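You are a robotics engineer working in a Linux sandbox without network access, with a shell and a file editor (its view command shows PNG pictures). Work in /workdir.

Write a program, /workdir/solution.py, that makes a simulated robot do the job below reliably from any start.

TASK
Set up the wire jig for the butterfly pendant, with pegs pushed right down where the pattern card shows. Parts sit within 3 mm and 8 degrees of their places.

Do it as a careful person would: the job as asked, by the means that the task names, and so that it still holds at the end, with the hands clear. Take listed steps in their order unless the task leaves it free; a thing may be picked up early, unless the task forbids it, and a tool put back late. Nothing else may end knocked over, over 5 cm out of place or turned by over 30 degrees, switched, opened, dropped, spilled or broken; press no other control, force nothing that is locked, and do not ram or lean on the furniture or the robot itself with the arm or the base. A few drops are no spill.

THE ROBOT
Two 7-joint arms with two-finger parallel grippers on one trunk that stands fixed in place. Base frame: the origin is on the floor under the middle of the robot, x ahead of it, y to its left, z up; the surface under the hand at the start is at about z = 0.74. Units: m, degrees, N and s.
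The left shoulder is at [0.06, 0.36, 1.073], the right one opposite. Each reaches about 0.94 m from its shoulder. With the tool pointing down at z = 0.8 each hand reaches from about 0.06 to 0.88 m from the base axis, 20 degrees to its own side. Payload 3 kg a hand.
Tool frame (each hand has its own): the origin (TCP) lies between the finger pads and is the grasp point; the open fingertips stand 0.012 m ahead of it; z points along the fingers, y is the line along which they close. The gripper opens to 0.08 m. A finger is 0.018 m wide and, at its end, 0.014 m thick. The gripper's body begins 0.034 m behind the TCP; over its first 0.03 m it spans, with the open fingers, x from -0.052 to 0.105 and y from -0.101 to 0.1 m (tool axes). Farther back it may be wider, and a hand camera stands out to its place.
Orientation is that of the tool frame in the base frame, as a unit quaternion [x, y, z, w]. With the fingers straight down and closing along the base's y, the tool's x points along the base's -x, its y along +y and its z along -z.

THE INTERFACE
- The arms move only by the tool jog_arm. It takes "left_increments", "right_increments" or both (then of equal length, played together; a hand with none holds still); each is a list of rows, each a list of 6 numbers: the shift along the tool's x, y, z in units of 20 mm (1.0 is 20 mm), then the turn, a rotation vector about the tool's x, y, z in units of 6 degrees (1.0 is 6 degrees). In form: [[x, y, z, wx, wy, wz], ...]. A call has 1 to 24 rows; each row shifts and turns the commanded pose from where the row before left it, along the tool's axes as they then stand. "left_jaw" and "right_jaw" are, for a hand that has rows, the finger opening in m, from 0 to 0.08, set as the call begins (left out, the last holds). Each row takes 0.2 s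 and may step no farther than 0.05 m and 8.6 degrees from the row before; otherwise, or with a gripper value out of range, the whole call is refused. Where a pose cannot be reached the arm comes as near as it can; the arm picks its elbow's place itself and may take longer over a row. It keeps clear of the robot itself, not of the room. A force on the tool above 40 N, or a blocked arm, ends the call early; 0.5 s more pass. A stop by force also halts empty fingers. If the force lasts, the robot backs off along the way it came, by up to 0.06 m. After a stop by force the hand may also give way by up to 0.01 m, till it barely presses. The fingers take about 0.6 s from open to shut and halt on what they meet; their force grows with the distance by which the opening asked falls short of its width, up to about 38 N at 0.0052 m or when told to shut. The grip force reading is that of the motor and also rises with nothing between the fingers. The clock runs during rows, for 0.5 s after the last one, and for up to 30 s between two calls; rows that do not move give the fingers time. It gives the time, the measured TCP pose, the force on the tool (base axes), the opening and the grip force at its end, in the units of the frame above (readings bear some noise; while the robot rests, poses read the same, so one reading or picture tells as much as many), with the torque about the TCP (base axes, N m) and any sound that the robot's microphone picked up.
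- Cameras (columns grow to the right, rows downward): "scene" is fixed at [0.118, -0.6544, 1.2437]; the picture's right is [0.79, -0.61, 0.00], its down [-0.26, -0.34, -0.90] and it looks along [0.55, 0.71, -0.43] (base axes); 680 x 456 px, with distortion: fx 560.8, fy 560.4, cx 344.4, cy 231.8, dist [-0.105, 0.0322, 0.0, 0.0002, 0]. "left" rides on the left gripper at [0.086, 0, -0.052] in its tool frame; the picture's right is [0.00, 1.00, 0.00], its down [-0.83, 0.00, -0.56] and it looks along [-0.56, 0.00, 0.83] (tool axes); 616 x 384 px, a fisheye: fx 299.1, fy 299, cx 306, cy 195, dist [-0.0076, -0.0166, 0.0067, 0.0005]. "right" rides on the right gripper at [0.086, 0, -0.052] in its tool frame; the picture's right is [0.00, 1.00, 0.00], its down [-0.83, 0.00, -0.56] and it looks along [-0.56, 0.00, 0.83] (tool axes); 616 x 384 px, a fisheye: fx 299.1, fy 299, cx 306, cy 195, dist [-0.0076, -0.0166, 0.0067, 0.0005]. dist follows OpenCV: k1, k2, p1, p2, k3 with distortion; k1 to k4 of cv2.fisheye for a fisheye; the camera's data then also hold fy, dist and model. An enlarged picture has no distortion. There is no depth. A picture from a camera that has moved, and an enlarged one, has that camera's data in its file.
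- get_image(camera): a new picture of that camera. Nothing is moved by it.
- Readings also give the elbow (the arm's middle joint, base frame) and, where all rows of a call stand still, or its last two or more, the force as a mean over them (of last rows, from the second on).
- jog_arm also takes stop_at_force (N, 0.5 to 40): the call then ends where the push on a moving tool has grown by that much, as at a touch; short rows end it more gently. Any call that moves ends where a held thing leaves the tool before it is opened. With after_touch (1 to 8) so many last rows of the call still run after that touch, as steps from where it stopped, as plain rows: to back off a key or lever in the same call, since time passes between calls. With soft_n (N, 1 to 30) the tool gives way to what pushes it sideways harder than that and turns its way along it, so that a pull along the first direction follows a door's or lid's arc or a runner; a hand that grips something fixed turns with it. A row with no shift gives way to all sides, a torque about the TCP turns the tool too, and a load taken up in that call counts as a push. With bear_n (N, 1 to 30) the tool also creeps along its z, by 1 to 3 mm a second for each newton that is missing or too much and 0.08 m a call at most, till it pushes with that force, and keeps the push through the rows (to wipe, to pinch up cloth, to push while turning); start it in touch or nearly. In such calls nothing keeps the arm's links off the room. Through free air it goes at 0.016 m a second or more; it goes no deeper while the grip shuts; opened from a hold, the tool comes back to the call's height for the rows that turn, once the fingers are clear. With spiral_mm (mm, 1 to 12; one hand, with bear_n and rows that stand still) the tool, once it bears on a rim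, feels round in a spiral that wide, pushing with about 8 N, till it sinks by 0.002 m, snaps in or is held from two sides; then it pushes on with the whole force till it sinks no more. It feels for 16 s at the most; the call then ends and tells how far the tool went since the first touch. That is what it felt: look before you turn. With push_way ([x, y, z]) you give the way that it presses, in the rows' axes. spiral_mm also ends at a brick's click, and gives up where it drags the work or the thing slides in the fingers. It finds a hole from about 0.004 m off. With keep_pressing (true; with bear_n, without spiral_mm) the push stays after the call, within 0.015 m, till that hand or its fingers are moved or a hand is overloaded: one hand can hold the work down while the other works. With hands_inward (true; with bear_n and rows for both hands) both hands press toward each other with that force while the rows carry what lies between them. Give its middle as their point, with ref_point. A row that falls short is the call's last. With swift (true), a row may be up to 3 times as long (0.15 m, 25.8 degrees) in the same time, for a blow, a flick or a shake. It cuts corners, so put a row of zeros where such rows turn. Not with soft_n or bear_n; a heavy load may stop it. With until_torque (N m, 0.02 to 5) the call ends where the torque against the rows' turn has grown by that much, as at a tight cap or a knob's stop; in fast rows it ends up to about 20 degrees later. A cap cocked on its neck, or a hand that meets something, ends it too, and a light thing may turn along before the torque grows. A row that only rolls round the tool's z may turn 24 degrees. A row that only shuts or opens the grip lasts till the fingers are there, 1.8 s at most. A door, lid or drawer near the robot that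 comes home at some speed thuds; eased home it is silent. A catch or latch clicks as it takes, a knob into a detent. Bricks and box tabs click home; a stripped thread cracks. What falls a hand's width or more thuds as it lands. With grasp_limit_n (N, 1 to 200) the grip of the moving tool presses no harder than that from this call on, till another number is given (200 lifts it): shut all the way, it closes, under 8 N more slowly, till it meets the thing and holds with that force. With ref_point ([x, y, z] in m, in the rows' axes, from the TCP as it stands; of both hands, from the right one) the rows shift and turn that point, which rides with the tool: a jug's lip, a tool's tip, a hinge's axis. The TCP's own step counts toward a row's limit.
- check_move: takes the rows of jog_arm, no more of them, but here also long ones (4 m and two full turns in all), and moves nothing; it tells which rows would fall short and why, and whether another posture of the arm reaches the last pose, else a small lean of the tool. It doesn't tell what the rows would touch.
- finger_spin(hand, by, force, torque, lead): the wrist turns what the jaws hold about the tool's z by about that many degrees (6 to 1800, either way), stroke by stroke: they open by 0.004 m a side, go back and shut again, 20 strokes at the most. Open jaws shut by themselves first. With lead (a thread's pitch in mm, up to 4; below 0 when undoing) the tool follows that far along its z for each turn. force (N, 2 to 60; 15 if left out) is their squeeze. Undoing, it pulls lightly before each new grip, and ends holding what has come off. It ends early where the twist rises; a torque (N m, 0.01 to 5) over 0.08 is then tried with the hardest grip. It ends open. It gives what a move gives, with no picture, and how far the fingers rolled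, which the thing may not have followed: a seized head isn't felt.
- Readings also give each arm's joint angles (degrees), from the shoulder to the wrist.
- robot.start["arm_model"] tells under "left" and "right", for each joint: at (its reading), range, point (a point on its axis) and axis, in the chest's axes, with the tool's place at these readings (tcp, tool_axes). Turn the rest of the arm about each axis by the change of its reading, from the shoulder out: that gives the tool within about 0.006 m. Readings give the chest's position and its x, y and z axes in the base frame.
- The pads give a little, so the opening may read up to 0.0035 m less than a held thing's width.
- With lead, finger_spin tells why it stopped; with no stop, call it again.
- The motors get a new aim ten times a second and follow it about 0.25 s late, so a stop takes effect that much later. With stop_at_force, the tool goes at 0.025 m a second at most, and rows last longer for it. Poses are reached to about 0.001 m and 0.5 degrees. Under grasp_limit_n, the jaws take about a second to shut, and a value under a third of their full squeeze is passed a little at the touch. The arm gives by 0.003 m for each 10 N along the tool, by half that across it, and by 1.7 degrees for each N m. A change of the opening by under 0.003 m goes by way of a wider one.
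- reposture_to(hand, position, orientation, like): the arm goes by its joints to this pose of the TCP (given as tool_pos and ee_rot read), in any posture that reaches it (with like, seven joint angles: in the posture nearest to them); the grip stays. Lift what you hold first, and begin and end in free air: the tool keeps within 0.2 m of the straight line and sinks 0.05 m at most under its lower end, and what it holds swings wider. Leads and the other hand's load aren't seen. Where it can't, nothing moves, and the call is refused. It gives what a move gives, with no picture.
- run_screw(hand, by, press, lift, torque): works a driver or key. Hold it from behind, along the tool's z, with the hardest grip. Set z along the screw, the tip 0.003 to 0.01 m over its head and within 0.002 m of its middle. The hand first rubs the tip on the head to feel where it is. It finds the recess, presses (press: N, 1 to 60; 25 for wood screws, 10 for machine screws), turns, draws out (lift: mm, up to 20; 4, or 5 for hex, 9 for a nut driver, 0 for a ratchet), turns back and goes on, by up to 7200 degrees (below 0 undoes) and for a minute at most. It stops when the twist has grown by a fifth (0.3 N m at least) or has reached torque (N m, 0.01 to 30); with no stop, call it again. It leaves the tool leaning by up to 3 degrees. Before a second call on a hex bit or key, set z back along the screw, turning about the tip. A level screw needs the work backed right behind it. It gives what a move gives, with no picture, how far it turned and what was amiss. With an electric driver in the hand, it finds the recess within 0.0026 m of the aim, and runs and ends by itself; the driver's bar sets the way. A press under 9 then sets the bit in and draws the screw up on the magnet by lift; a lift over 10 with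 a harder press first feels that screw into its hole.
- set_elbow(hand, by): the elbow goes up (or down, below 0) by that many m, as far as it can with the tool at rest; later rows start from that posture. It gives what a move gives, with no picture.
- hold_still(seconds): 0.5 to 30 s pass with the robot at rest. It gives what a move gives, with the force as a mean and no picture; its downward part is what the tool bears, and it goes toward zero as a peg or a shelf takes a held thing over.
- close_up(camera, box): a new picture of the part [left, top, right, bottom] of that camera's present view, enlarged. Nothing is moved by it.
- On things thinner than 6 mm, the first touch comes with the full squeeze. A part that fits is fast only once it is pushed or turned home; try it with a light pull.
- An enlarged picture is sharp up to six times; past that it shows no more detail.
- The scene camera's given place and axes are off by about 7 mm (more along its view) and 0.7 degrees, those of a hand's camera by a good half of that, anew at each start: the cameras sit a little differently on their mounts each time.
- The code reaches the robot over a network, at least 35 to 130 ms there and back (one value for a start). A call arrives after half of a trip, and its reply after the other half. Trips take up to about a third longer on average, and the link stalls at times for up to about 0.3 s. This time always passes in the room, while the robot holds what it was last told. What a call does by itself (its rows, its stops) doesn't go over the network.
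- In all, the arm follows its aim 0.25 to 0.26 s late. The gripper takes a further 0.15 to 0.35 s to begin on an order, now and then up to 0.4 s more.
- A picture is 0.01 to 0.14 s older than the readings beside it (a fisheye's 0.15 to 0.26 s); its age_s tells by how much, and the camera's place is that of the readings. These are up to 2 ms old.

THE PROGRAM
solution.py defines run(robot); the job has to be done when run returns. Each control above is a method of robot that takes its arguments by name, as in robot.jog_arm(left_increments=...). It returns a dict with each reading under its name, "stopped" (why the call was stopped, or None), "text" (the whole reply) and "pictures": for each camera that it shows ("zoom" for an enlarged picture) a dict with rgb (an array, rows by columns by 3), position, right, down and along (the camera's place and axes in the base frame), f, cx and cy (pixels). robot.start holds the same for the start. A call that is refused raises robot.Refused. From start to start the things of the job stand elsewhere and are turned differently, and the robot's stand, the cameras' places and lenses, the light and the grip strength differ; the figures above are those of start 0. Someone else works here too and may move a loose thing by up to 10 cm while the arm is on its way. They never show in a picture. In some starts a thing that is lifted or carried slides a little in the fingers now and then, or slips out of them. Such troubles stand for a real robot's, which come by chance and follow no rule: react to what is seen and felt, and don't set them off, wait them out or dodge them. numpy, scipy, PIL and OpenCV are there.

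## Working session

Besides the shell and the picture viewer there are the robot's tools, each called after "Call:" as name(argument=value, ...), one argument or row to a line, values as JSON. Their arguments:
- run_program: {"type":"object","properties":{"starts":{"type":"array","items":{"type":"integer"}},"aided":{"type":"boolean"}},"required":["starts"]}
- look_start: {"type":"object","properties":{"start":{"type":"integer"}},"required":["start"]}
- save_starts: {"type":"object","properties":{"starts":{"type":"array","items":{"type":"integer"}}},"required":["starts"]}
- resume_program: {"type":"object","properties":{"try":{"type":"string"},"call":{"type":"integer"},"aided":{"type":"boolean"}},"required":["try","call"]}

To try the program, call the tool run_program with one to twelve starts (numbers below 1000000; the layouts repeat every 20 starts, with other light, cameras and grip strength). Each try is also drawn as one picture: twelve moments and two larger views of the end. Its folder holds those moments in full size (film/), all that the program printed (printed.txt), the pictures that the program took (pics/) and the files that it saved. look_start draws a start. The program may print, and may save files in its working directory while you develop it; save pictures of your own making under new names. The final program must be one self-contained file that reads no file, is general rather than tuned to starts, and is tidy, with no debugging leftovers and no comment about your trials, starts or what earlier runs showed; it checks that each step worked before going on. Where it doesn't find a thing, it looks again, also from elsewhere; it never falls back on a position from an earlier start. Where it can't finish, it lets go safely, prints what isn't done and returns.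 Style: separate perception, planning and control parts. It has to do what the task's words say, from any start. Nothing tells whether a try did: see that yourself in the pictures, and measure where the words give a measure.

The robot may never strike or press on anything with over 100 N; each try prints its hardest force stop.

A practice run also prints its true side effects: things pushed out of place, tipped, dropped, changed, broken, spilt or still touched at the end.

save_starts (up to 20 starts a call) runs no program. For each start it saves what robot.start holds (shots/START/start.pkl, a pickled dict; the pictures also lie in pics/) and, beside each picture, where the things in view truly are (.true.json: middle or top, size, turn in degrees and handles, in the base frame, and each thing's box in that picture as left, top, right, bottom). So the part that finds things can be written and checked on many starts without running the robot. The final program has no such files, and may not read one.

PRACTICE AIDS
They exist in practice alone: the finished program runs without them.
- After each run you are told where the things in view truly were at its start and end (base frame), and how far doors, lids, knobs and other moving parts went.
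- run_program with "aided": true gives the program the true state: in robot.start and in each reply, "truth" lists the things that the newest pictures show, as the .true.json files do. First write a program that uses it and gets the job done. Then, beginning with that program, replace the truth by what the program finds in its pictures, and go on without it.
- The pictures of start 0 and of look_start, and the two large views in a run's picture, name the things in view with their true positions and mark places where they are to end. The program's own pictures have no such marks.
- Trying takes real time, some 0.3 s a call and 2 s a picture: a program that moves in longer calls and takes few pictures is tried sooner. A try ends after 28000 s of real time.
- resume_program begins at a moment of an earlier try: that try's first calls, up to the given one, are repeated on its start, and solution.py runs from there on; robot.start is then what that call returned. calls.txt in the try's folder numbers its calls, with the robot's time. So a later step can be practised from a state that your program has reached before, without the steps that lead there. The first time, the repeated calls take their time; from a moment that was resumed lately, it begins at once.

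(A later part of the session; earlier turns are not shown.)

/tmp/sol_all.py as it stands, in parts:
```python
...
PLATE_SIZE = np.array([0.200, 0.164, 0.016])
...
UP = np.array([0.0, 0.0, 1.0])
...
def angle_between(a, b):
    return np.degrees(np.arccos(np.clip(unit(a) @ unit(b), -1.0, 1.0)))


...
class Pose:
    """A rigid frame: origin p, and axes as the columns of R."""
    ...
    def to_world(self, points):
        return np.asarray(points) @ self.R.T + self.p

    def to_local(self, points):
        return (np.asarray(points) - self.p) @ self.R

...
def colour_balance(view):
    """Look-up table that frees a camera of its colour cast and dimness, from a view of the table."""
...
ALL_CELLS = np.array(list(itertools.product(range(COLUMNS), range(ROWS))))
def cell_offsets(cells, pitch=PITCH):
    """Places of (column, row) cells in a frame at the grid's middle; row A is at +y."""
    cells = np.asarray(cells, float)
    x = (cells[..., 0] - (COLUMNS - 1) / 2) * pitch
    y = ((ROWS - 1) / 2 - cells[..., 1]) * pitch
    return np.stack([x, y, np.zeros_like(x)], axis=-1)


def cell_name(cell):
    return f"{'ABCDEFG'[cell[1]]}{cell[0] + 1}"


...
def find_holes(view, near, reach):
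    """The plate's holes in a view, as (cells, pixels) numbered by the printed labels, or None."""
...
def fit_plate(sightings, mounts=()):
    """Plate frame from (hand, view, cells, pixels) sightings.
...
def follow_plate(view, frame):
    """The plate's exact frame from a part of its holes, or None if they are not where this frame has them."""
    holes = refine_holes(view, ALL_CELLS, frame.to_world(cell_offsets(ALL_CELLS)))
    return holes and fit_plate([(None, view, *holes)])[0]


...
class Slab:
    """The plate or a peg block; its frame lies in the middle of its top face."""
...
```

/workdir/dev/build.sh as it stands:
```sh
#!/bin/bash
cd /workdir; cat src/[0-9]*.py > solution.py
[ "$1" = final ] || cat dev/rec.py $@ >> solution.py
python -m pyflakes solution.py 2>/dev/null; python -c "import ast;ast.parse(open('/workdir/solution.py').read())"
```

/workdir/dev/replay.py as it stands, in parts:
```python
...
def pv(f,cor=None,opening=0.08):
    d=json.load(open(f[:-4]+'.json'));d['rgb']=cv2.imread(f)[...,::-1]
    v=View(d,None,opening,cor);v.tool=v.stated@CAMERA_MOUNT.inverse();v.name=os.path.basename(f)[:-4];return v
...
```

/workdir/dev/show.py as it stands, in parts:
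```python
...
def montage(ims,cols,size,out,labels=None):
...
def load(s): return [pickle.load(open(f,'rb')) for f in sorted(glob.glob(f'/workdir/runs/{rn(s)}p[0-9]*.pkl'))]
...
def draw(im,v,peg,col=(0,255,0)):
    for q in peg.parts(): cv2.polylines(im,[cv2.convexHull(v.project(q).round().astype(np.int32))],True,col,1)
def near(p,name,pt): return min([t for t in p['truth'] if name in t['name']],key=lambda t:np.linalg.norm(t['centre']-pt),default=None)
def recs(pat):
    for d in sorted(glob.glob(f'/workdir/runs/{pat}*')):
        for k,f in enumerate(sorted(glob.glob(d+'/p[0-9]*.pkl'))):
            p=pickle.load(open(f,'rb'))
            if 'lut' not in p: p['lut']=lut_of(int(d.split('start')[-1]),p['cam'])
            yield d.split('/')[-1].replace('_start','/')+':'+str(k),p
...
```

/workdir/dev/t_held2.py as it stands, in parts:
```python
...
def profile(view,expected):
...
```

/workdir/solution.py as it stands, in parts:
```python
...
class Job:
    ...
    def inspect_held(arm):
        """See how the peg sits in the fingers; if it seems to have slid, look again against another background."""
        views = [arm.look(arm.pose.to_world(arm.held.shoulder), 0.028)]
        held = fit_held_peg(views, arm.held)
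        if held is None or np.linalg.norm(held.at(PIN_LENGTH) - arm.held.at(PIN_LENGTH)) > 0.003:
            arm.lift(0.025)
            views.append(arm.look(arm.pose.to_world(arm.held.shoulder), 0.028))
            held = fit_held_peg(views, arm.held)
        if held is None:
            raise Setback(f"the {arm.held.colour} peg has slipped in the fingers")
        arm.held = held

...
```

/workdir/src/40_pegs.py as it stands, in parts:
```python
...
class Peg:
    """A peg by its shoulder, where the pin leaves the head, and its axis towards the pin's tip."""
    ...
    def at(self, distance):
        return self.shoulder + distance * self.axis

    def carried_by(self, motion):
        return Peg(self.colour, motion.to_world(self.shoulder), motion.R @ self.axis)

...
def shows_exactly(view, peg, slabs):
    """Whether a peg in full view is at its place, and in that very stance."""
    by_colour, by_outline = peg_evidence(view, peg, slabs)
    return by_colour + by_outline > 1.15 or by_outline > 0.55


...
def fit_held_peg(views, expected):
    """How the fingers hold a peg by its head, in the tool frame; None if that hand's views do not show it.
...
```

```bash
cd /workdir && grep HELD runs/028_start3195/log.txt; sed -i 's/arm.held.at(PIN_LENGTH)) > 0.003:/arm.held.at(PIN_LENGTH)) > -1:/' solution.py && grep -n "> -1:" solution.py
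```

```text
  HELD 1 blue [0.0006 0.0001 0.0164] [-0.  0.  1.] -> blue [ 0.0006 -0.0002  0.0166] [-0.02  0.    1.  ]
  HELD 1 gold [ 0.0025 -0.0003  0.0176] [0.14 0.01 0.99] -> gold [0.0025 0.0001 0.0177] [0.13 0.   0.99]
  HELD 1 red [0.0028 0.0006 0.018 ] [0.26 0.   0.97] -> red [ 0.0027 -0.0007  0.0186] [0.26 0.   0.97]
  HELD 1 black [-0.0002 -0.0004  0.0163] [0.01 0.   1.  ] -> black [-0.0007 -0.0003  0.017 ] [0. 0. 1.]
  HELD 1 red [0.0001 0.0001 0.0166] [0. 0. 1.] -> red [-0.0006 -0.0003  0.0173] [-0.01  0.    1.  ]
  HELD 1 blue [ 0.0014 -0.0004  0.0179] [ 0.14 -0.    0.99] -> blue [0.002  0.0001 0.0179] [0.12 0.   0.99]
  HELD 1 gold [-0.0003  0.0001  0.0157] [-0. -0.  1.] -> gold [-0.0002 -0.0004  0.0159] [-0.02  0.    1.  ]
  HELD 1 black [0.0001 0.0002 0.0166] [-0.  0.  1.] -> black [-0.0005 -0.      0.0175] [-0.01  0.    1.  ]
  HELD 1 black [ 0.0025 -0.0002  0.0186] [ 0.26 -0.01  0.97] -> black [ 0.0023 -0.0006  0.0182] [0.22 0.   0.98]
  HELD 1 black [ 0.003  -0.0002  0.0179] [ 0.25 -0.01  0.97] -> black [0.0031 0.0001 0.0183] [0.26 0.   0.97]
  HELD 1 red [0.0026 0.0007 0.0181] [0.26 0.   0.97] -> red [ 0.0029 -0.0001  0.0191] [0.25 0.   0.97]
1855:        if held is None or np.linalg.norm(held.at(PIN_LENGTH) - arm.held.at(PIN_LENGTH)) > -1:
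```

Call:
run_program(
  starts=[3195],
  aided=true,
)

```text
start 3195: the program ran to its end; ended at 541 s after 320 calls; force stops 0; side effects: none; picture: runs/029_start3195/film.png
truly, at the start (base frame, m): wire jig plate middle [0.608, 0.106, 0.748], turned 163.0 degrees; blue jig peg middle [0.709, 0.444, 0.755], turned 86.0 degrees; gold jig peg middle [0.824, 0.355, 0.755], turned -71.0 degrees; red jig peg middle [0.713, 0.337, 0.761], turned 88.0 degrees; black jig peg middle [0.762, 0.384, 0.761], turned 88.0 degrees; black jig peg middle [0.77, 0.163, 0.746], turned -22.0 degrees; black jig peg middle [0.65, -0.214, 0.761], turned 95.0 degrees; red jig peg middle [0.804, -0.041, 0.755], turned -44.0 degrees; blue jig peg middle [0.694, -0.162, 0.761], turned 95.0 degrees; red jig peg middle [0.703, -0.263, 0.748], turned -174.0 degrees; black jig peg middle [0.793, -0.108, 0.746], turned 97.0 degrees; gold jig peg middle [0.746, -0.206, 0.761], turned 95.0 degrees; green jig peg middle [0.664, 0.291, 0.761], turned 88.0 degrees; green jig peg middle [0.712, 0.29, 0.761], turned 88.0 degrees; green jig peg middle [0.642, -0.118, 0.761], turned 95.0 degrees; pale peg block middle [0.713, 0.337, 0.749], turned -92.0 degrees
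truly, at the end (base frame, m): wire jig plate middle [0.608, 0.106, 0.748], turned 162.0 degrees; blue jig peg middle [0.585, 0.152, 0.759], turned 71.0 degrees; gold jig peg middle [0.546, 0.088, 0.759], turned -101.0 degrees; red jig peg middle [0.624, 0.158, 0.759], turned 73.0 degrees; black jig peg middle [0.642, 0.095, 0.759], turned 59.0 degrees; black jig peg middle [0.574, 0.06, 0.759], turned -113.0 degrees; black jig peg middle [0.609, 0.049, 0.759], turned 124.0 degrees; red jig peg middle [0.602, 0.089, 0.759], turned -29.0 degrees; blue jig peg middle [0.653, 0.13, 0.759], turned 169.0 degrees; red jig peg middle [0.613, 0.123, 0.759], turned -22.0 degrees; black jig peg middle [0.574, 0.117, 0.759], turned 20.0 degrees; gold jig peg middle [0.648, 0.056, 0.759], turned 124.0 degrees; green jig peg middle [0.664, 0.291, 0.761], turned 88.0 degrees; pale peg block middle [0.713, 0.337, 0.749], turned -92.0 degrees; green jig peg middle [0.712, 0.29, 0.761], turned 88.0 degrees; dark peg block middle [0.694, -0.162, 0.749], turned -85.0 degrees
blue peg set in F7
gold peg set in B8
red peg set in C5
black peg set in D3
red peg set in G5
blue peg set in F3
gold peg set in B2
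black peg set in A4
black peg set in A6
black peg set in D7
red peg set in E5
The jig is set up.
```

```bash
cd /workdir && dev/build.sh final && grep HELD runs/029_start3195/log.txt | grep black; cd dev && cat > t_held3.py <<'E'
from t_held2 import *
V=[(n,p) for n,p in recs('029') if 'seat' in p['tag'] and p['held'] and p['f']>800 and p['held'][0]=='black']
ims=[];L=[]
for (n,p),(m,q) in zip(V[::2],V[1::2]):
    h=Peg(*p['held']);vs=[rv(p),rv(q)];f=fit_held_peg(vs,h);t=near(q,'black',f.carried_by(vs[1].tool).shoulder)
    out=[]
    for v in vs:
        tt,mm=profile(v,h);out.append(round(float(mm[np.abs(tt)<=5].max()-mm[np.abs(tt)>9].max()),3))
        im=np.ascontiguousarray((np.sqrt(v.rgb/255)*255).astype(np.uint8));draw(im,v,f.carried_by(v.tool));ims.append(im);L.append(n)
    print(n,'margins',out,'err mm',((f.at(-.003)-vs[1].tool.to_local(t['centre']))*1e3).round(1),'tilt err',round(angle_between(f.carried_by(vs[1].tool).axis,-UP)-t['tilt'],1))
montage(ims,4,300,'v1.png',L)
cor={h:Pose(*c) for h,c in pickle.load(open('c3195.pkl','rb'))[0].items()};fr0=Pose(*pickle.load(open('c3195.pkl','rb'))[1:])
lut=colour_balance(pv('/workdir/runs/027_start3195/pics/000_right.png'))
def W(n,op=0.08):
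    v=pv(f'/workdir/runs/027_start3195/pics/{n}_zoom.png',cor['right'],op);v.rgb=cv2.LUT(v.rgb,lut);return v
cell=[tuple(c) for c in ALL_CELLS.tolist() if cell_name(c)=='A6'][0]
for n,m,what in((258,247,'lying'),(380,0,'lying'),(406,0,'lying'),(438,430,'seated'),(442,0,'seated')):
    v=W(n);fr=follow_plate(W(m,0.012),fr0) if m else fit_plate([(None,v,*find_holes(v,fr0.p,0.14))])[0]
    print(n,what,shows_exactly(v,Peg('black',fr.to_world(cell_offsets(cell)),-UP,True),[Slab(fr,PLATE_SIZE)]))
E
python t_held3.py
```

```text
  HELD 1 black [ 0.0002 -0.0001  0.0157] [-0. -0.  1.] -> black [-0.0007  0.0002  0.0166] [-0.  0.  1.]
  HELD 2 black [ 0.0002 -0.0001  0.0157] [-0. -0.  1.] -> black [-0.0001  0.0002  0.0163] [-0.01  0.    1.  ]
  HELD 1 black [ 0.0003 -0.0002  0.0166] [-0.   -0.01  1.  ] -> black [-0.0001 -0.0004  0.0174] [-0.01  0.    1.  ]
  HELD 2 black [ 0.0003 -0.0002  0.0166] [-0.   -0.01  1.  ] -> black [-0.0001 -0.0005  0.0174] [-0.01  0.    1.  ]
  HELD 1 black [0.003  0.0005 0.0186] [0.26 0.   0.96] -> black [ 0.0028 -0.0008  0.019 ] [0.22 0.   0.98]
  HELD 2 black [0.003  0.0005 0.0186] [0.26 0.   0.96] -> black [ 0.0024 -0.0006  0.0194] [0.24 0.   0.97]
  HELD 1 black [ 0.0031 -0.0004  0.0186] [0.26 0.01 0.96] -> black [ 0.0032 -0.0001  0.0189] [0.3  0.   0.95]
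  HELD 2 black [ 0.0031 -0.0004  0.0186] [0.26 0.01 0.96] -> black [ 0.0031 -0.0001  0.0192] [0.31 0.   0.95]
029/3195:39 margins [0.207, 0.183] err mm [-0.4 -0.3  0.6] tilt err 0.3
029/3195:63 margins [0.243, 0.215] err mm [-0.6 -1.2  0.6] tilt err -0.1
029/3195:69 margins [0.06, 0.169] err mm [-0.2 -1.   1. ] tilt err 1.7
029/3195:75 margins [0.041, 0.08] err mm [-0.1  0.3  0.3] tilt err -0.7
258 lying False
380 lying False
406 lying False
438 seated True
442 seated True
```

View /workdir/dev/v1.png

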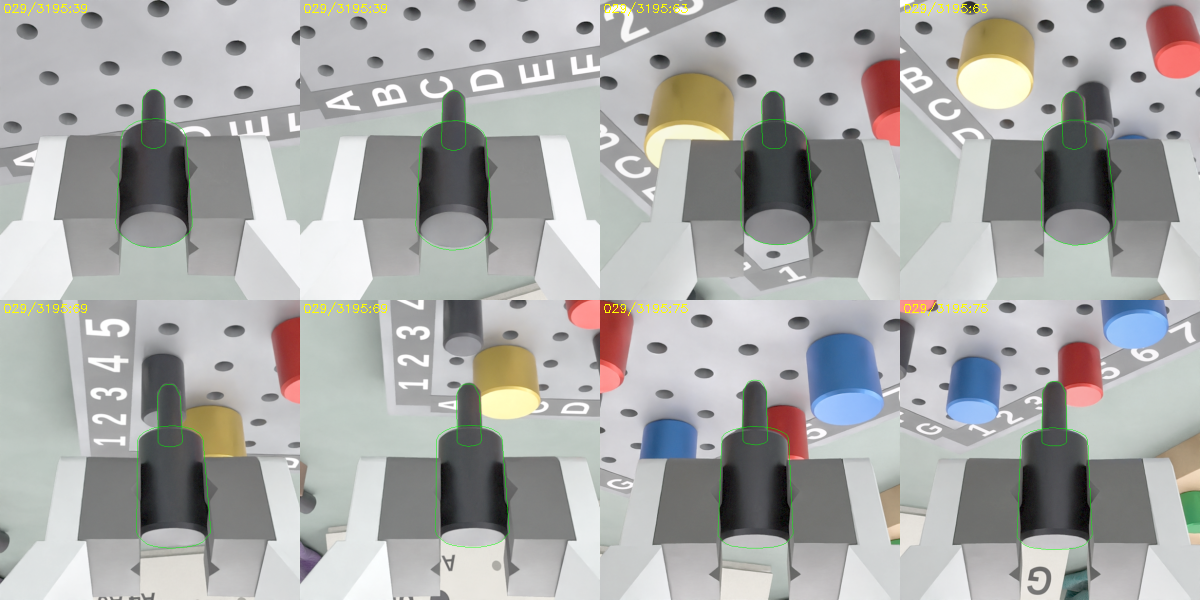

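```bash
cd /workdir && cmp solution.py <(cat src/[0-9]*.py) && echo final_build; grep -c -i -E "truth|pickle|open\(|Recorder|> -1:" solution.py; awk 'length>120' solution.py
```

```text
final_build
0
```

Call:
run_program(
  starts=[4008,4030,4051,4072,4093,4114,4136,4157,4164,4185,4215,4239],
)

```text
start 4008: the program ran to its end; ended at 611 s after 336 calls; force stops 0; side effects: none; picture: runs/030_start4008/film.png
truly, at the start (base frame, m): wire jig plate middle [0.6, 0.131, 0.748], turned 87.0 degrees; blue jig peg middle [0.628, 0.446, 0.755], turned -104.0 degrees; gold jig peg middle [0.67, 0.388, 0.761], turned 90.0 degrees; red jig peg middle [0.67, 0.34, 0.761], turned 90.0 degrees; black jig peg middle [0.722, 0.44, 0.746], turned 0.0 degrees; black jig peg middle [0.745, 0.213, 0.746], turned -51.0 degrees; black jig peg middle [0.652, -0.344, 0.746], turned 168.0 degrees; red jig peg middle [0.675, -0.075, 0.761], turned 92.0 degrees; blue jig peg middle [0.677, -0.123, 0.761], turned 92.0 degrees; red jig peg middle [0.772, -0.28, 0.755], turned 153.0 degrees; black jig peg middle [0.773, -0.082, 0.746], turned 90.0 degrees; gold jig peg middle [0.726, -0.17, 0.761], turned 92.0 degrees; dark peg block middle [0.677, -0.123, 0.749], turned -88.0 degrees; green jig peg middle [0.627, -0.077, 0.761], turned 92.0 degrees; green jig peg middle [0.622, 0.292, 0.761], turned 90.0 degrees; purple beaded t-shirt middle [0.884, -0.251, 0.774], its own corners (two of the hem, then the upper outer ends) [[0.805, -0.259, 0.741], [0.876, -0.247, 0.741], [0.933, -0.348, 0.741], [0.83, -0.175, 0.741]], the middle of its top edge [0.971, -0.274, 0.748], 20% lying open
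truly, at the end (base frame, m): wire jig plate middle [0.6, 0.131, 0.748], turned 87.0 degrees; blue jig peg middle [0.638, 0.165, 0.759], turned -134.0 degrees; gold jig peg middle [0.567, 0.188, 0.759], turned 45.0 degrees; red jig peg middle [0.582, 0.133, 0.759], turned 68.0 degrees; black jig peg middle [0.598, 0.095, 0.759], turned 66.0 degrees; black jig peg middle [0.602, 0.167, 0.759], turned -154.0 degrees; black jig peg middle [0.545, 0.117, 0.759], turned -150.0 degrees; red jig peg middle [0.654, 0.128, 0.759], turned 92.0 degrees; blue jig peg middle [0.633, 0.093, 0.759], turned 152.0 degrees; red jig peg middle [0.618, 0.13, 0.759], turned -163.0 degrees; black jig peg middle [0.547, 0.153, 0.759], turned 20.0 degrees; gold jig peg middle [0.561, 0.079, 0.759], turned 122.0 degrees; green jig peg middle [0.623, 0.292, 0.761], turned 90.0 degrees; pale peg block middle [0.671, 0.34, 0.749], turned -90.0 degrees; green jig peg middle [0.671, 0.292, 0.761], turned 90.0 degrees; teal beaded t-shirt middle [0.875, 0.451, 0.774], its own corners (two of the hem, then the upper outer ends) [[0.955, 0.459, 0.741], [0.884, 0.447, 0.741], [0.827, 0.549, 0.741], [0.93, 0.376, 0.741]], the middle of its top edge [0.789, 0.475, 0.748], 20% lying open
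blue peg set in F7
red peg set in E5
gold peg set in B8
red peg set in C5
red peg set in G5
blue peg set in F3
gold peg set in B2
black peg set in D3
black peg set in D7
black peg set in A6
black peg set in A4
The jig is set up.

start 4030: the program ran to its end; ended at 615 s after 345 calls; force stops 0; side effects: none; picture: runs/030_start4030/film.png
truly, at the start (base frame, m): wire jig plate middle [0.567, -0.027, 0.748], turned -24.0 degrees; blue jig peg middle [0.604, 0.326, 0.755], turned -152.0 degrees; gold jig peg middle [0.672, 0.306, 0.755], turned 59.0 degrees; red jig peg middle [0.67, 0.19, 0.761], turned 90.0 degrees; black jig peg middle [0.797, 0.227, 0.746], turned 56.0 degrees; black jig peg middle [0.757, 0.183, 0.746], turned 100.0 degrees; black jig peg middle [0.72, -0.437, 0.746], turned -77.0 degrees; red jig peg middle [0.639, -0.23, 0.761], turned 95.0 degrees; blue jig peg middle [0.643, -0.278, 0.761], turned 95.0 degrees; red jig peg middle [0.647, -0.326, 0.761], turned 95.0 degrees; black jig peg middle [0.742, -0.218, 0.746], turned -85.0 degrees; gold jig peg middle [0.778, -0.289, 0.755], turned 61.0 degrees; green jig peg middle [0.592, -0.234, 0.761], turned 95.0 degrees; dark peg block middle [0.643, -0.278, 0.749], turned -85.0 degrees; green jig peg middle [0.622, 0.142, 0.761], turned 90.0 degrees; green jig peg middle [0.67, 0.142, 0.761], turned 90.0 degrees
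truly, at the end (base frame, m): wire jig plate middle [0.567, -0.027, 0.748], turned -24.0 degrees; blue jig peg middle [0.52, -0.045, 0.759], turned 164.0 degrees; gold jig peg middle [0.533, 0.028, 0.759], turned 29.0 degrees; red jig peg middle [0.574, -0.01, 0.759], turned 74.0 degrees; black jig peg middle [0.572, 0.03, 0.759], turned -107.0 degrees; black jig peg middle [0.6, -0.042, 0.759], turned -101.0 degrees; black jig peg middle [0.534, -0.012, 0.759], turned -165.0 degrees; red jig peg middle [0.544, -0.076, 0.759], turned 80.0 degrees; blue jig peg middle [0.585, -0.075, 0.759], turned 125.0 degrees; red jig peg middle [0.559, -0.043, 0.759], turned 125.0 degrees; black jig peg middle [0.606, 0.015, 0.759], turned 19.0 degrees; gold jig peg middle [0.631, -0.017, 0.759], turned 75.0 degrees; dark peg block middle [0.643, -0.278, 0.749], turned -85.0 degrees; green jig peg middle [0.591, -0.234, 0.761], turned 95.0 degrees; pale peg block middle [0.67, 0.19, 0.749], turned -90.0 degrees; green jig peg middle [0.622, 0.142, 0.761], turned 90.0 degrees
blue peg set in F3
gold peg set in B2
gold peg set in B8
red peg set in C5
red peg set in G5
blue peg set in F7
red peg set in E5
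black peg set in A4
black peg set in A6
black peg set in D3
black peg set in D7
The jig is set up.

start 4051: the program ran to its end; ended at 633 s after 345 calls; force stops 1, the hardest at 40 N; side effects: none; picture: runs/030_start4051/film.png
truly, at the start (base frame, m): wire jig plate middle [0.555, 0.08, 0.748], turned -172.0 degrees; blue jig peg middle [0.651, 0.474, 0.755], turned -113.0 degrees; gold jig peg middle [0.556, 0.307, 0.755], turned -174.0 degrees; red jig peg middle [0.66, 0.292, 0.761], turned 91.0 degrees; black jig peg middle [0.786, 0.369, 0.746], turned 58.0 degrees; black jig peg middle [0.753, 0.106, 0.746], turned -76.0 degrees; black jig peg middle [0.507, -0.179, 0.746], turned -150.0 degrees; red jig peg middle [0.635, -0.068, 0.755], turned -168.0 degrees; blue jig peg middle [0.67, -0.19, 0.761], turned 90.0 degrees; red jig peg middle [0.67, -0.238, 0.761], turned 90.0 degrees; black jig peg middle [0.773, -0.148, 0.746], turned 85.0 degrees; gold jig peg middle [0.746, -0.287, 0.755], turned 129.0 degrees; green jig peg middle [0.613, 0.243, 0.761], turned 91.0 degrees; green jig peg middle [0.661, 0.244, 0.761], turned 91.0 degrees; pale peg block middle [0.66, 0.292, 0.749], turned -89.0 degrees; green jig peg middle [0.622, -0.142, 0.761], turned 90.0 degrees
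truly, at the end (base frame, m): wire jig plate middle [0.555, 0.08, 0.748], turned -172.0 degrees; blue jig peg middle [0.586, 0.121, 0.759], turned -158.0 degrees; gold jig peg middle [0.614, 0.051, 0.759], turned 157.0 degrees; red jig peg middle [0.557, 0.062, 0.759], turned 61.0 degrees; black jig peg middle [0.58, 0.029, 0.759], turned -54.0 degrees; black jig peg middle [0.519, 0.075, 0.759], turned 31.0 degrees; black jig peg middle [0.544, 0.025, 0.759], turned -73.0 degrees; red jig peg middle [0.548, 0.133, 0.759], turned -169.0 degrees; blue jig peg middle [0.515, 0.111, 0.759], turned 125.0 degrees; red jig peg middle [0.553, 0.098, 0.759], turned 152.0 degrees; black jig peg middle [0.59, 0.085, 0.759], turned -113.0 degrees; gold jig peg middle [0.506, 0.037, 0.759], turned -156.0 degrees; pale peg block middle [0.66, 0.292, 0.749], turned -89.0 degrees; green jig peg middle [0.613, 0.243, 0.761], turned 91.0 degrees; green jig peg middle [0.661, 0.244, 0.761], turned 91.0 degrees; dark peg block middle [0.67, -0.19, 0.749], turned -90.0 degrees
blue peg set in F3
gold peg set in B2
red peg set in G5
gold peg set in B8
red peg set in C5
blue peg set in F7
red peg set in E5
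black peg set in A4
black peg set in D3
black peg set in A6
black peg set in D7
The jig is set up.

start 4072: the program ran to its end; ended at 874 s after 475 calls; force stops 0; side effects: none; picture: runs/030_start4072/film.png
truly, at the start (base frame, m): wire jig plate middle [0.558, 0.056, 0.748], turned -157.0 degrees; blue jig peg middle [0.658, 0.42, 0.755], turned -121.0 degrees; gold jig peg middle [0.737, 0.452, 0.755], turned -89.0 degrees; red jig peg middle [0.67, 0.29, 0.761], turned 90.0 degrees; black jig peg middle [0.775, 0.385, 0.746], turned -106.0 degrees; black jig peg middle [0.759, 0.116, 0.746], turned 0.0 degrees; black jig peg middle [0.622, -0.238, 0.761], turned 90.0 degrees; red jig peg middle [0.728, -0.007, 0.755], turned 99.0 degrees; blue jig peg middle [0.67, -0.19, 0.761], turned 90.0 degrees; red jig peg middle [0.67, -0.238, 0.761], turned 90.0 degrees; black jig peg middle [0.718, -0.142, 0.761], turned 90.0 degrees; gold jig peg middle [0.794, -0.187, 0.755], turned 90.0 degrees; green jig peg middle [0.622, -0.142, 0.761], turned 90.0 degrees; dark peg block middle [0.67, -0.19, 0.749], turned -90.0 degrees; green jig peg middle [0.622, 0.242, 0.761], turned 90.0 degrees; green jig peg middle [0.67, 0.242, 0.761], turned 90.0 degrees
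truly, at the end (base frame, m): wire jig plate middle [0.558, 0.056, 0.748], turned -157.0 degrees; blue jig peg middle [0.577, 0.104, 0.759], turned 90.0 degrees; gold jig peg middle [0.622, 0.044, 0.759], turned -133.0 degrees; red jig peg middle [0.55, 0.073, 0.759], turned 60.0 degrees; black jig peg middle [0.591, 0.071, 0.759], turned -103.0 degrees; black jig peg middle [0.525, 0.042, 0.759], turned -28.0 degrees; black jig peg middle [0.596, 0.013, 0.759], turned 104.0 degrees; red jig peg middle [0.537, 0.106, 0.759], turned 99.0 degrees; blue jig peg middle [0.511, 0.075, 0.759], turned 105.0 degrees; red jig peg middle [0.565, 0.04, 0.759], turned 166.0 degrees; black jig peg middle [0.563, -0.001, 0.759], turned 106.0 degrees; gold jig peg middle [0.522, 0.002, 0.759], turned 135.0 degrees; pale peg block middle [0.67, 0.29, 0.749], turned -90.0 degrees; green jig peg middle [0.622, 0.242, 0.761], turned 90.0 degrees; green jig peg middle [0.67, 0.242, 0.761], turned 90.0 degrees; dark peg block middle [0.67, -0.19, 0.749], turned -90.0 degrees
gold peg set in B2
Taking stock again: a blue peg is not where it was
red peg set in G5
gold peg set in B8
red peg set in E5
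black peg set in A6
blue peg set in F7
black peg set in A4
Taking stock again: stopped in row 9 (right hand): the held thing left the tool; the commanded pose is now the measured one
Taking stock again: stopped in row 1 (left hand): the held thing left the tool; the commanded pose is now the measured one
Taking stock again: the fingers meet something beside a black peg
black peg set in D7
red peg set in C5
blue peg set in F3
black peg set in D3
The jig is set up.

start 4093: the program ran to its end; ended at 569 s after 314 calls; force stops 0; side effects: none; picture: runs/030_start4093/film.png
truly, at the start (base frame, m): wire jig plate middle [0.531, 0.149, 0.748], turned 89.0 degrees; blue jig peg middle [0.534, 0.341, 0.755], turned -6.0 degrees; gold jig peg middle [0.67, 0.388, 0.761], turned 90.0 degrees; red jig peg middle [0.67, 0.34, 0.761], turned 90.0 degrees; black jig peg middle [0.796, 0.37, 0.746], turned -64.0 degrees; black jig peg middle [0.71, 0.187, 0.746], turned 124.0 degrees; black jig peg middle [0.545, -0.059, 0.746], turned 33.0 degrees; red jig peg middle [0.67, -0.092, 0.761], turned 90.0 degrees; blue jig peg middle [0.67, -0.14, 0.761], turned 90.0 degrees; red jig peg middle [0.529, -0.213, 0.755], turned -152.0 degrees; black jig peg middle [0.718, -0.092, 0.761], turned 90.0 degrees; gold jig peg middle [0.757, -0.262, 0.755], turned -63.0 degrees; green jig peg middle [0.622, 0.292, 0.761], turned 90.0 degrees; green jig peg middle [0.622, -0.092, 0.761], turned 90.0 degrees; green jig peg middle [0.67, 0.292, 0.761], turned 90.0 degrees; pale peg block middle [0.67, 0.34, 0.749], turned -90.0 degrees
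truly, at the end (base frame, m): wire jig plate middle [0.531, 0.148, 0.748], turned 89.0 degrees; blue jig peg middle [0.568, 0.184, 0.759], turned -22.0 degrees; gold jig peg middle [0.496, 0.203, 0.759], turned 44.0 degrees; red jig peg middle [0.513, 0.149, 0.759], turned 60.0 degrees; black jig peg middle [0.532, 0.184, 0.759], turned -146.0 degrees; black jig peg middle [0.477, 0.131, 0.759], turned -13.0 degrees; black jig peg middle [0.478, 0.168, 0.759], turned -32.0 degrees; red jig peg middle [0.585, 0.147, 0.759], turned 45.0 degrees; blue jig peg middle [0.566, 0.111, 0.759], turned 105.0 degrees; red jig peg middle [0.549, 0.148, 0.759], turned -122.0 degrees; black jig peg middle [0.53, 0.112, 0.759], turned 135.0 degrees; gold jig peg middle [0.494, 0.095, 0.759], turned -34.0 degrees; green jig peg middle [0.622, 0.292, 0.761], turned 90.0 degrees; pale peg block middle [0.67, 0.34, 0.749], turned -90.0 degrees; green jig peg middle [0.67, 0.292, 0.761], turned 90.0 degrees; teal beaded t-shirt middle [0.876, 0.451, 0.774], its own corners (two of the hem, then the upper outer ends) [[0.955, 0.459, 0.741], [0.884, 0.447, 0.741], [0.827, 0.549, 0.741], [0.931, 0.375, 0.741]], the middle of its top edge [0.789, 0.475, 0.748], 20% lying open
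blue peg set in F7
red peg set in E5
gold peg set in B2
gold peg set in B8
red peg set in C5
red peg set in G5
black peg set in D3
blue peg set in F3
black peg set in A4
black peg set in D7
black peg set in A6
The jig is set up.

start 4114: the program ran to its end; ended at 654 s after 365 calls; force stops 0; side effects: none; picture: runs/030_start4114/film.png
truly, at the start (base frame, m): wire jig plate middle [0.596, 0.007, 0.748], turned -8.0 degrees; blue jig peg middle [0.635, 0.276, 0.761], turned 77.0 degrees; gold jig peg middle [0.585, 0.338, 0.755], turned 58.0 degrees; red jig peg middle [0.671, 0.218, 0.761], turned 77.0 degrees; black jig peg middle [0.728, 0.255, 0.761], turned 77.0 degrees; black jig peg middle [0.766, 0.173, 0.746], turned -11.0 degrees; black jig peg middle [0.571, -0.227, 0.746], turned 132.0 degrees; red jig peg middle [0.683, -0.205, 0.761], turned 91.0 degrees; blue jig peg middle [0.684, -0.253, 0.761], turned 91.0 degrees; red jig peg middle [0.685, -0.301, 0.761], turned 91.0 degrees; black jig peg middle [0.734, -0.142, 0.746], turned 82.0 degrees; gold jig peg middle [0.681, -0.403, 0.755], turned 127.0 degrees; green jig peg middle [0.635, -0.206, 0.761], turned 91.0 degrees; dark peg block middle [0.684, -0.253, 0.749], turned -89.0 degrees; green jig peg middle [0.66, 0.171, 0.761], turned 77.0 degrees; green jig peg middle [0.613, 0.182, 0.761], turned 77.0 degrees
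truly, at the end (base frame, m): wire jig plate middle [0.595, 0.006, 0.748], turned -8.0 degrees; blue jig peg middle [0.555, -0.025, 0.759], turned 57.0 degrees; gold jig peg middle [0.547, 0.049, 0.759], turned 28.0 degrees; red jig peg middle [0.597, 0.025, 0.759], turned 63.0 degrees; black jig peg middle [0.631, 0.002, 0.759], turned 17.0 degrees; black jig peg middle [0.584, 0.062, 0.759], turned 65.0 degrees; black jig peg middle [0.559, 0.011, 0.759], turned -151.0 degrees; red jig peg middle [0.588, -0.047, 0.759], turned 91.0 degrees; blue jig peg middle [0.626, -0.034, 0.759], turned 121.0 degrees; red jig peg middle [0.593, -0.012, 0.759], turned 168.0 degrees; black jig peg middle [0.621, 0.058, 0.759], turned -59.0 degrees; gold jig peg middle [0.653, 0.035, 0.759], turned 156.0 degrees; dark peg block middle [0.683, -0.252, 0.749], turned -89.0 degrees; green jig peg middle [0.634, -0.206, 0.761], turned 91.0 degrees; pale peg block middle [0.671, 0.218, 0.749], turned -103.0 degrees; green jig peg middle [0.614, 0.182, 0.761], turned 77.0 degrees
gold peg set in B2
gold peg set in B8
blue peg set in F3
red peg set in C5
red peg set in G5
blue peg set in F7
red peg set in E5
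black peg set in A4
Taking stock again: a black peg is not where it was
black peg set in A6
black peg set in D3
black peg set in D7
The jig is set up.

start 4136: the program ran to its end; ended at 963 s after 494 calls; force stops 0; side effects: none; picture: runs/030_start4136/film.png
truly, at the start (base frame, m): wire jig plate middle [0.599, 0.095, 0.748], turned 36.0 degrees; blue jig peg middle [0.593, 0.276, 0.755], turned -40.0 degrees; gold jig peg middle [0.702, 0.475, 0.755], turned 16.0 degrees; red jig peg middle [0.708, 0.325, 0.761], turned 89.0 degrees; black jig peg middle [0.789, 0.364, 0.746], turned -179.0 degrees; black jig peg middle [0.785, 0.249, 0.746], turned 112.0 degrees; black jig peg middle [0.681, -0.222, 0.746], turned -69.0 degrees; red jig peg middle [0.72, -0.092, 0.761], turned 90.0 degrees; blue jig peg middle [0.72, -0.14, 0.761], turned 90.0 degrees; red jig peg middle [0.766, -0.269, 0.755], turned -93.0 degrees; black jig peg middle [0.782, -0.032, 0.746], turned 12.0 degrees; gold jig peg middle [0.823, -0.179, 0.752], turned 91.0 degrees; green jig peg middle [0.659, 0.278, 0.761], turned 89.0 degrees; green jig peg middle [0.707, 0.277, 0.761], turned 89.0 degrees; green jig peg middle [0.672, -0.092, 0.761], turned 90.0 degrees; dark peg block middle [0.72, -0.14, 0.749], turned -90.0 degrees
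truly, at the end (base frame, m): wire jig plate middle [0.599, 0.095, 0.748], turned 36.0 degrees; blue jig peg middle [0.65, 0.087, 0.759], turned -41.0 degrees; gold jig peg middle [0.622, 0.156, 0.759], turned -15.0 degrees; red jig peg middle [0.589, 0.11, 0.759], turned 60.0 degrees; black jig peg middle [0.57, 0.074, 0.759], turned -136.0 degrees; black jig peg middle [0.582, 0.149, 0.759], turned -109.0 degrees; black jig peg middle [0.629, 0.116, 0.759], turned -167.0 degrees; red jig peg middle [0.631, 0.051, 0.759], turned 88.0 degrees; blue jig peg middle [0.591, 0.045, 0.759], turned 109.0 degrees; red jig peg middle [0.61, 0.081, 0.759], turned -140.0 degrees; black jig peg middle [0.553, 0.128, 0.759], turned -111.0 degrees; gold jig peg middle [0.534, 0.093, 0.759], turned 161.0 degrees; green jig peg middle [0.664, 0.284, 0.761], turned 97.0 degrees; pale peg block middle [0.704, 0.338, 0.749], turned -82.0 degrees; green jig peg middle [0.8, 0.35, 0.749], turned 9.0 degrees; dark peg block middle [0.72, -0.14, 0.749], turned -90.0 degrees
gold peg set in B8
blue peg set in F7
Taking stock again: a red peg is not where it was
red peg set in C5
red peg set in G5
blue peg set in F3
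black peg set in A6
gold peg set in B2
Taking stock again: stopped in row 7 (right hand): the held thing left the tool; the commanded pose is now the measured one
red peg set in E5
black peg set in D3
black peg set in A4
black peg set in D7
The jig is set up.

start 4157: the program ran to its end; ended at 522 s after 300 calls; force stops 0; side effects: none; picture: runs/030_start4157/film.png
truly, at the start (base frame, m): wire jig plate middle [0.676, -0.035, 0.748], turned 86.0 degrees; blue jig peg middle [0.723, 0.303, 0.755], turned 154.0 degrees; gold jig peg middle [0.776, 0.368, 0.755], turned -132.0 degrees; red jig peg middle [0.704, 0.169, 0.761], turned 90.0 degrees; black jig peg middle [0.828, 0.215, 0.746], turned 87.0 degrees; black jig peg middle [0.752, 0.121, 0.761], turned 90.0 degrees; black jig peg middle [0.588, -0.424, 0.746], turned 15.0 degrees; red jig peg middle [0.678, -0.187, 0.755], turned 151.0 degrees; blue jig peg middle [0.694, -0.318, 0.761], turned 102.0 degrees; red jig peg middle [0.704, -0.365, 0.761], turned 102.0 degrees; black jig peg middle [0.752, -0.209, 0.746], turned 93.0 degrees; gold jig peg middle [0.816, -0.299, 0.755], turned 83.0 degrees; green jig peg middle [0.637, -0.281, 0.761], turned 102.0 degrees; green jig peg middle [0.656, 0.121, 0.761], turned 90.0 degrees; dark peg block middle [0.694, -0.318, 0.749], turned -78.0 degrees; green jig peg middle [0.704, 0.121, 0.761], turned 90.0 degrees
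truly, at the end (base frame, m): wire jig plate middle [0.676, -0.035, 0.748], turned 86.0 degrees; blue jig peg middle [0.715, -0.001, 0.759], turned 124.0 degrees; gold jig peg middle [0.644, 0.022, 0.759], turned -163.0 degrees; red jig peg middle [0.658, -0.033, 0.759], turned 75.0 degrees; black jig peg middle [0.673, -0.071, 0.759], turned -57.0 degrees; black jig peg middle [0.624, -0.013, 0.759], turned 119.0 degrees; black jig peg middle [0.621, -0.048, 0.759], turned -77.0 degrees; red jig peg middle [0.694, -0.036, 0.759], turned 166.0 degrees; blue jig peg middle [0.709, -0.074, 0.759], turned 147.0 degrees; red jig peg middle [0.73, -0.038, 0.759], turned 72.0 degrees; black jig peg middle [0.679, 0.001, 0.759], turned -120.0 degrees; gold jig peg middle [0.636, -0.086, 0.759], turned 113.0 degrees; green jig peg middle [0.637, -0.28, 0.761], turned 102.0 degrees; dark peg block middle [0.694, -0.317, 0.749], turned -78.0 degrees; pale peg block middle [0.704, 0.169, 0.749], turned -90.0 degrees; green jig peg middle [0.656, 0.121, 0.761], turned 90.0 degrees
gold peg set in B8
blue peg set in F7
red peg set in E5
gold peg set in B2
red peg set in C5
black peg set in A6
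blue peg set in F3
red peg set in G5
black peg set in D3
black peg set in D7
black peg set in A4
The jig is set up.

start 4164: the program ran to its end; ended at 620 s after 344 calls; force stops 0; side effects: none; picture: runs/030_start4164/film.png
truly, at the start (base frame, m): wire jig plate middle [0.77, 0.0, 0.748], turned -90.0 degrees; blue jig peg middle [0.65, 0.232, 0.755], turned -120.0 degrees; gold jig peg middle [0.765, 0.379, 0.755], turned 160.0 degrees; red jig peg middle [0.78, 0.241, 0.761], turned 88.0 degrees; black jig peg middle [0.829, 0.288, 0.761], turned 88.0 degrees; black jig peg middle [0.835, 0.134, 0.746], turned -148.0 degrees; black jig peg middle [0.739, -0.39, 0.746], turned 57.0 degrees; red jig peg middle [0.77, -0.192, 0.761], turned 90.0 degrees; blue jig peg middle [0.77, -0.24, 0.761], turned 90.0 degrees; red jig peg middle [0.77, -0.288, 0.761], turned 90.0 degrees; black jig peg middle [0.787, -0.142, 0.746], turned 98.0 degrees; gold jig peg middle [0.879, -0.259, 0.755], turned -131.0 degrees; green jig peg middle [0.722, -0.192, 0.761], turned 90.0 degrees; dark peg block middle [0.77, -0.24, 0.749], turned -90.0 degrees
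truly, at the end (base frame, m): wire jig plate middle [0.77, 0.0, 0.748], turned -90.0 degrees; blue jig peg middle [0.734, 0.036, 0.759], turned -134.0 degrees; gold jig peg middle [0.806, 0.055, 0.759], turned 130.0 degrees; red jig peg middle [0.716, 0.0, 0.759], turned 119.0 degrees; black jig peg middle [0.77, 0.036, 0.759], turned 74.0 degrees; black jig peg middle [0.77, -0.035, 0.759], turned -56.0 degrees; black jig peg middle [0.824, -0.017, 0.759], turned -134.0 degrees; red jig peg middle [0.752, 0.001, 0.759], turned 120.0 degrees; blue jig peg middle [0.734, -0.036, 0.759], turned -164.0 degrees; red jig peg middle [0.788, 0.0, 0.759], turned 120.0 degrees; black jig peg middle [0.824, 0.019, 0.759], turned -119.0 degrees; gold jig peg middle [0.806, -0.054, 0.759], turned -116.0 degrees; green jig peg middle [0.722, -0.192, 0.761], turned 90.0 degrees; green jig peg middle [0.731, 0.195, 0.761], turned 88.0 degrees; dark peg block middle [0.77, -0.24, 0.749], turned -90.0 degrees; pale peg block middle [0.78, 0.241, 0.749], turned -92.0 degrees
gold peg set in B2
blue peg set in F3
black peg set in D3
red peg set in G5
red peg set in E5
blue peg set in F7
red peg set in C5
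gold peg set in B8
Taking stock again: stopped in row 24 (left hand): the held thing left the tool; the commanded pose is now the measured one
black peg set in D7
black peg set in A4
black peg set in A6
The jig is set up.

start 4185: the program ran to its end; ended at 648 s after 335 calls; force stops 0; side effects: none; picture: runs/030_start4185/film.png
truly, at the start (base frame, m): wire jig plate middle [0.583, 0.084, 0.748], turned 123.0 degrees; blue jig peg middle [0.433, 0.295, 0.755], turned 9.0 degrees; gold jig peg middle [0.752, 0.478, 0.755], turned -59.0 degrees; red jig peg middle [0.68, 0.335, 0.761], turned 88.0 degrees; black jig peg middle [0.816, 0.339, 0.746], turned 28.0 degrees; black jig peg middle [0.726, 0.285, 0.761], turned 88.0 degrees; black jig peg middle [0.723, -0.286, 0.746], turned -110.0 degrees; red jig peg middle [0.67, -0.092, 0.761], turned 90.0 degrees; blue jig peg middle [0.67, -0.14, 0.761], turned 90.0 degrees; red jig peg middle [0.67, -0.188, 0.761], turned 90.0 degrees; black jig peg middle [0.767, -0.12, 0.746], turned -177.0 degrees; gold jig peg middle [0.782, -0.289, 0.755], turned -105.0 degrees; green jig peg middle [0.63, 0.289, 0.761], turned 88.0 degrees; green jig peg middle [0.678, 0.287, 0.761], turned 88.0 degrees; pale peg block middle [0.68, 0.335, 0.749], turned -92.0 degrees; green jig peg middle [0.622, -0.092, 0.761], turned 90.0 degrees
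truly, at the end (base frame, m): wire jig plate middle [0.583, 0.084, 0.748], turned 123.0 degrees; blue jig peg middle [0.594, 0.134, 0.759], turned 9.0 degrees; gold jig peg middle [0.523, 0.109, 0.759], turned -104.0 degrees; red jig peg middle [0.628, 0.113, 0.759], turned 57.0 degrees; black jig peg middle [0.602, 0.054, 0.759], turned 12.0 degrees; black jig peg middle [0.563, 0.114, 0.759], turned 88.0 degrees; black jig peg middle [0.528, 0.07, 0.759], turned -135.0 degrees; red jig peg middle [0.568, 0.074, 0.759], turned 105.0 degrees; blue jig peg middle [0.633, 0.073, 0.759], turned 105.0 degrees; red jig peg middle [0.598, 0.094, 0.759], turned 90.0 degrees; black jig peg middle [0.547, 0.04, 0.759], turned -140.0 degrees; gold jig peg middle [0.582, 0.019, 0.759], turned -106.0 degrees; green jig peg middle [0.63, 0.289, 0.761], turned 88.0 degrees; pale peg block middle [0.68, 0.335, 0.749], turned -92.0 degrees; green jig peg middle [0.678, 0.287, 0.761], turned 88.0 degrees; teal beaded t-shirt middle [0.876, 0.451, 0.774], its own corners (two of the hem, then the upper outer ends) [[0.956, 0.459, 0.741], [0.884, 0.447, 0.741], [0.827, 0.549, 0.741], [0.931, 0.375, 0.741]], the middle of its top edge [0.789, 0.475, 0.748], 20% lying open
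gold peg set in B8
blue peg set in F7
red peg set in G5
black peg set in D7
red peg set in C5
blue peg set in F3
red peg set in E5
gold peg set in B2
black peg set in A6
black peg set in D3
black peg set in A4
The jig is set up.

start 4215: the program ran to its end; ended at 685 s after 381 calls; force stops 0; side effects: none; picture: runs/030_start4215/film.png
truly, at the start (base frame, m): wire jig plate middle [0.608, 0.106, 0.748], turned 163.0 degrees; blue jig peg middle [0.709, 0.444, 0.755], turned 86.0 degrees; gold jig peg middle [0.824, 0.355, 0.755], turned -71.0 degrees; red jig peg middle [0.713, 0.338, 0.761], turned 88.0 degrees; black jig peg middle [0.762, 0.384, 0.761], turned 88.0 degrees; black jig peg middle [0.77, 0.163, 0.746], turned -22.0 degrees; black jig peg middle [0.65, -0.214, 0.761], turned 95.0 degrees; red jig peg middle [0.804, -0.041, 0.755], turned -44.0 degrees; blue jig peg middle [0.694, -0.162, 0.761], turned 95.0 degrees; red jig peg middle [0.703, -0.263, 0.748], turned -174.0 degrees; black jig peg middle [0.793, -0.107, 0.746], turned 97.0 degrees; gold jig peg middle [0.746, -0.206, 0.761], turned 95.0 degrees; green jig peg middle [0.642, -0.118, 0.761], turned 95.0 degrees; green jig peg middle [0.663, 0.291, 0.761], turned 88.0 degrees; dark peg block middle [0.694, -0.162, 0.749], turned -85.0 degrees; green jig peg middle [0.711, 0.29, 0.761], turned 88.0 degrees
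truly, at the end (base frame, m): wire jig plate middle [0.608, 0.106, 0.748], turned 163.0 degrees; blue jig peg middle [0.584, 0.152, 0.759], turned 70.0 degrees; gold jig peg middle [0.545, 0.088, 0.759], turned 9.0 degrees; red jig peg middle [0.625, 0.158, 0.759], turned 58.0 degrees; black jig peg middle [0.642, 0.096, 0.759], turned 58.0 degrees; black jig peg middle [0.574, 0.061, 0.759], turned -121.0 degrees; black jig peg middle [0.609, 0.049, 0.759], turned 125.0 degrees; red jig peg middle [0.603, 0.089, 0.759], turned -59.0 degrees; blue jig peg middle [0.653, 0.13, 0.759], turned 169.0 degrees; red jig peg middle [0.613, 0.124, 0.759], turned -22.0 degrees; black jig peg middle [0.573, 0.117, 0.759], turned -102.0 degrees; gold jig peg middle [0.649, 0.056, 0.759], turned 125.0 degrees; green jig peg middle [0.663, 0.291, 0.761], turned 88.0 degrees; pale peg block middle [0.713, 0.337, 0.749], turned -92.0 degrees; green jig peg middle [0.711, 0.29, 0.761], turned 88.0 degrees; dark peg block middle [0.694, -0.163, 0.749], turned -85.0 degrees
blue peg set in F7
Taking stock again: stopped in row 11 (left hand): the held thing left the tool; the commanded pose is now the measured one
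red peg set in C5
red peg set in G5
black peg set in D3
blue peg set in F3
gold peg set in B2
black peg set in A4
gold peg set in B8
Taking stock again: a black peg is not where it was
black peg set in A6
black peg set in D7
red peg set in E5
The jig is set up.

start 4239: the program ran to its end; ended at 648 s after 348 calls; force stops 0; side effects: none; picture: runs/030_start4239/film.png
truly, at the start (base frame, m): wire jig plate middle [0.698, 0.095, 0.748], turned 95.0 degrees; blue jig peg middle [0.763, 0.445, 0.755], turned 50.0 degrees; gold jig peg middle [0.744, 0.49, 0.755], turned 23.0 degrees; red jig peg middle [0.72, 0.34, 0.761], turned 90.0 degrees; black jig peg middle [0.768, 0.388, 0.761], turned 90.0 degrees; black jig peg middle [0.742, 0.232, 0.746], turned -105.0 degrees; black jig peg middle [0.601, -0.231, 0.746], turned 170.0 degrees; red jig peg middle [0.72, -0.092, 0.761], turned 90.0 degrees; blue jig peg middle [0.72, -0.14, 0.761], turned 90.0 degrees; red jig peg middle [0.695, -0.269, 0.755], turned -38.0 degrees; black jig peg middle [0.798, -0.042, 0.746], turned -49.0 degrees; gold jig peg middle [0.824, -0.177, 0.752], turned 90.0 degrees; green jig peg middle [0.672, 0.292, 0.761], turned 90.0 degrees; green jig peg middle [0.72, 0.292, 0.761], turned 90.0 degrees; pale peg block middle [0.72, 0.34, 0.749], turned -90.0 degrees; green jig peg middle [0.672, -0.092, 0.761], turned 90.0 degrees
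truly, at the end (base frame, m): wire jig plate middle [0.698, 0.095, 0.748], turned 95.0 degrees; blue jig peg middle [0.731, 0.134, 0.759], turned 36.0 degrees; gold jig peg middle [0.657, 0.146, 0.759], turned 22.0 degrees; red jig peg middle [0.751, 0.099, 0.759], turned 74.0 degrees; black jig peg middle [0.695, 0.13, 0.759], turned 105.0 degrees; black jig peg middle [0.701, 0.059, 0.759], turned -86.0 degrees; black jig peg middle [0.642, 0.109, 0.759], turned -179.0 degrees; red jig peg middle [0.716, 0.096, 0.759], turned 110.0 degrees; blue jig peg middle [0.737, 0.062, 0.759], turned 108.0 degrees; red jig peg middle [0.68, 0.093, 0.759], turned -25.0 degrees; black jig peg middle [0.645, 0.073, 0.759], turned 102.0 degrees; gold jig peg middle [0.667, 0.038, 0.759], turned -49.0 degrees; green jig peg middle [0.672, 0.292, 0.761], turned 90.0 degrees; pale peg block middle [0.72, 0.34, 0.749], turned -90.0 degrees; green jig peg middle [0.72, 0.292, 0.761], turned 90.0 degrees; dark peg block middle [0.72, -0.14, 0.749], turned -90.0 degrees
gold peg set in B8
blue peg set in F7
red peg set in C5
black peg set in D7
red peg set in G5
red peg set in E5
blue peg set in F3
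black peg set in D3
Taking stock again: a black peg is not where it was
black peg set in A4
gold peg set in B2
black peg set in A6
The jig is set up.
```

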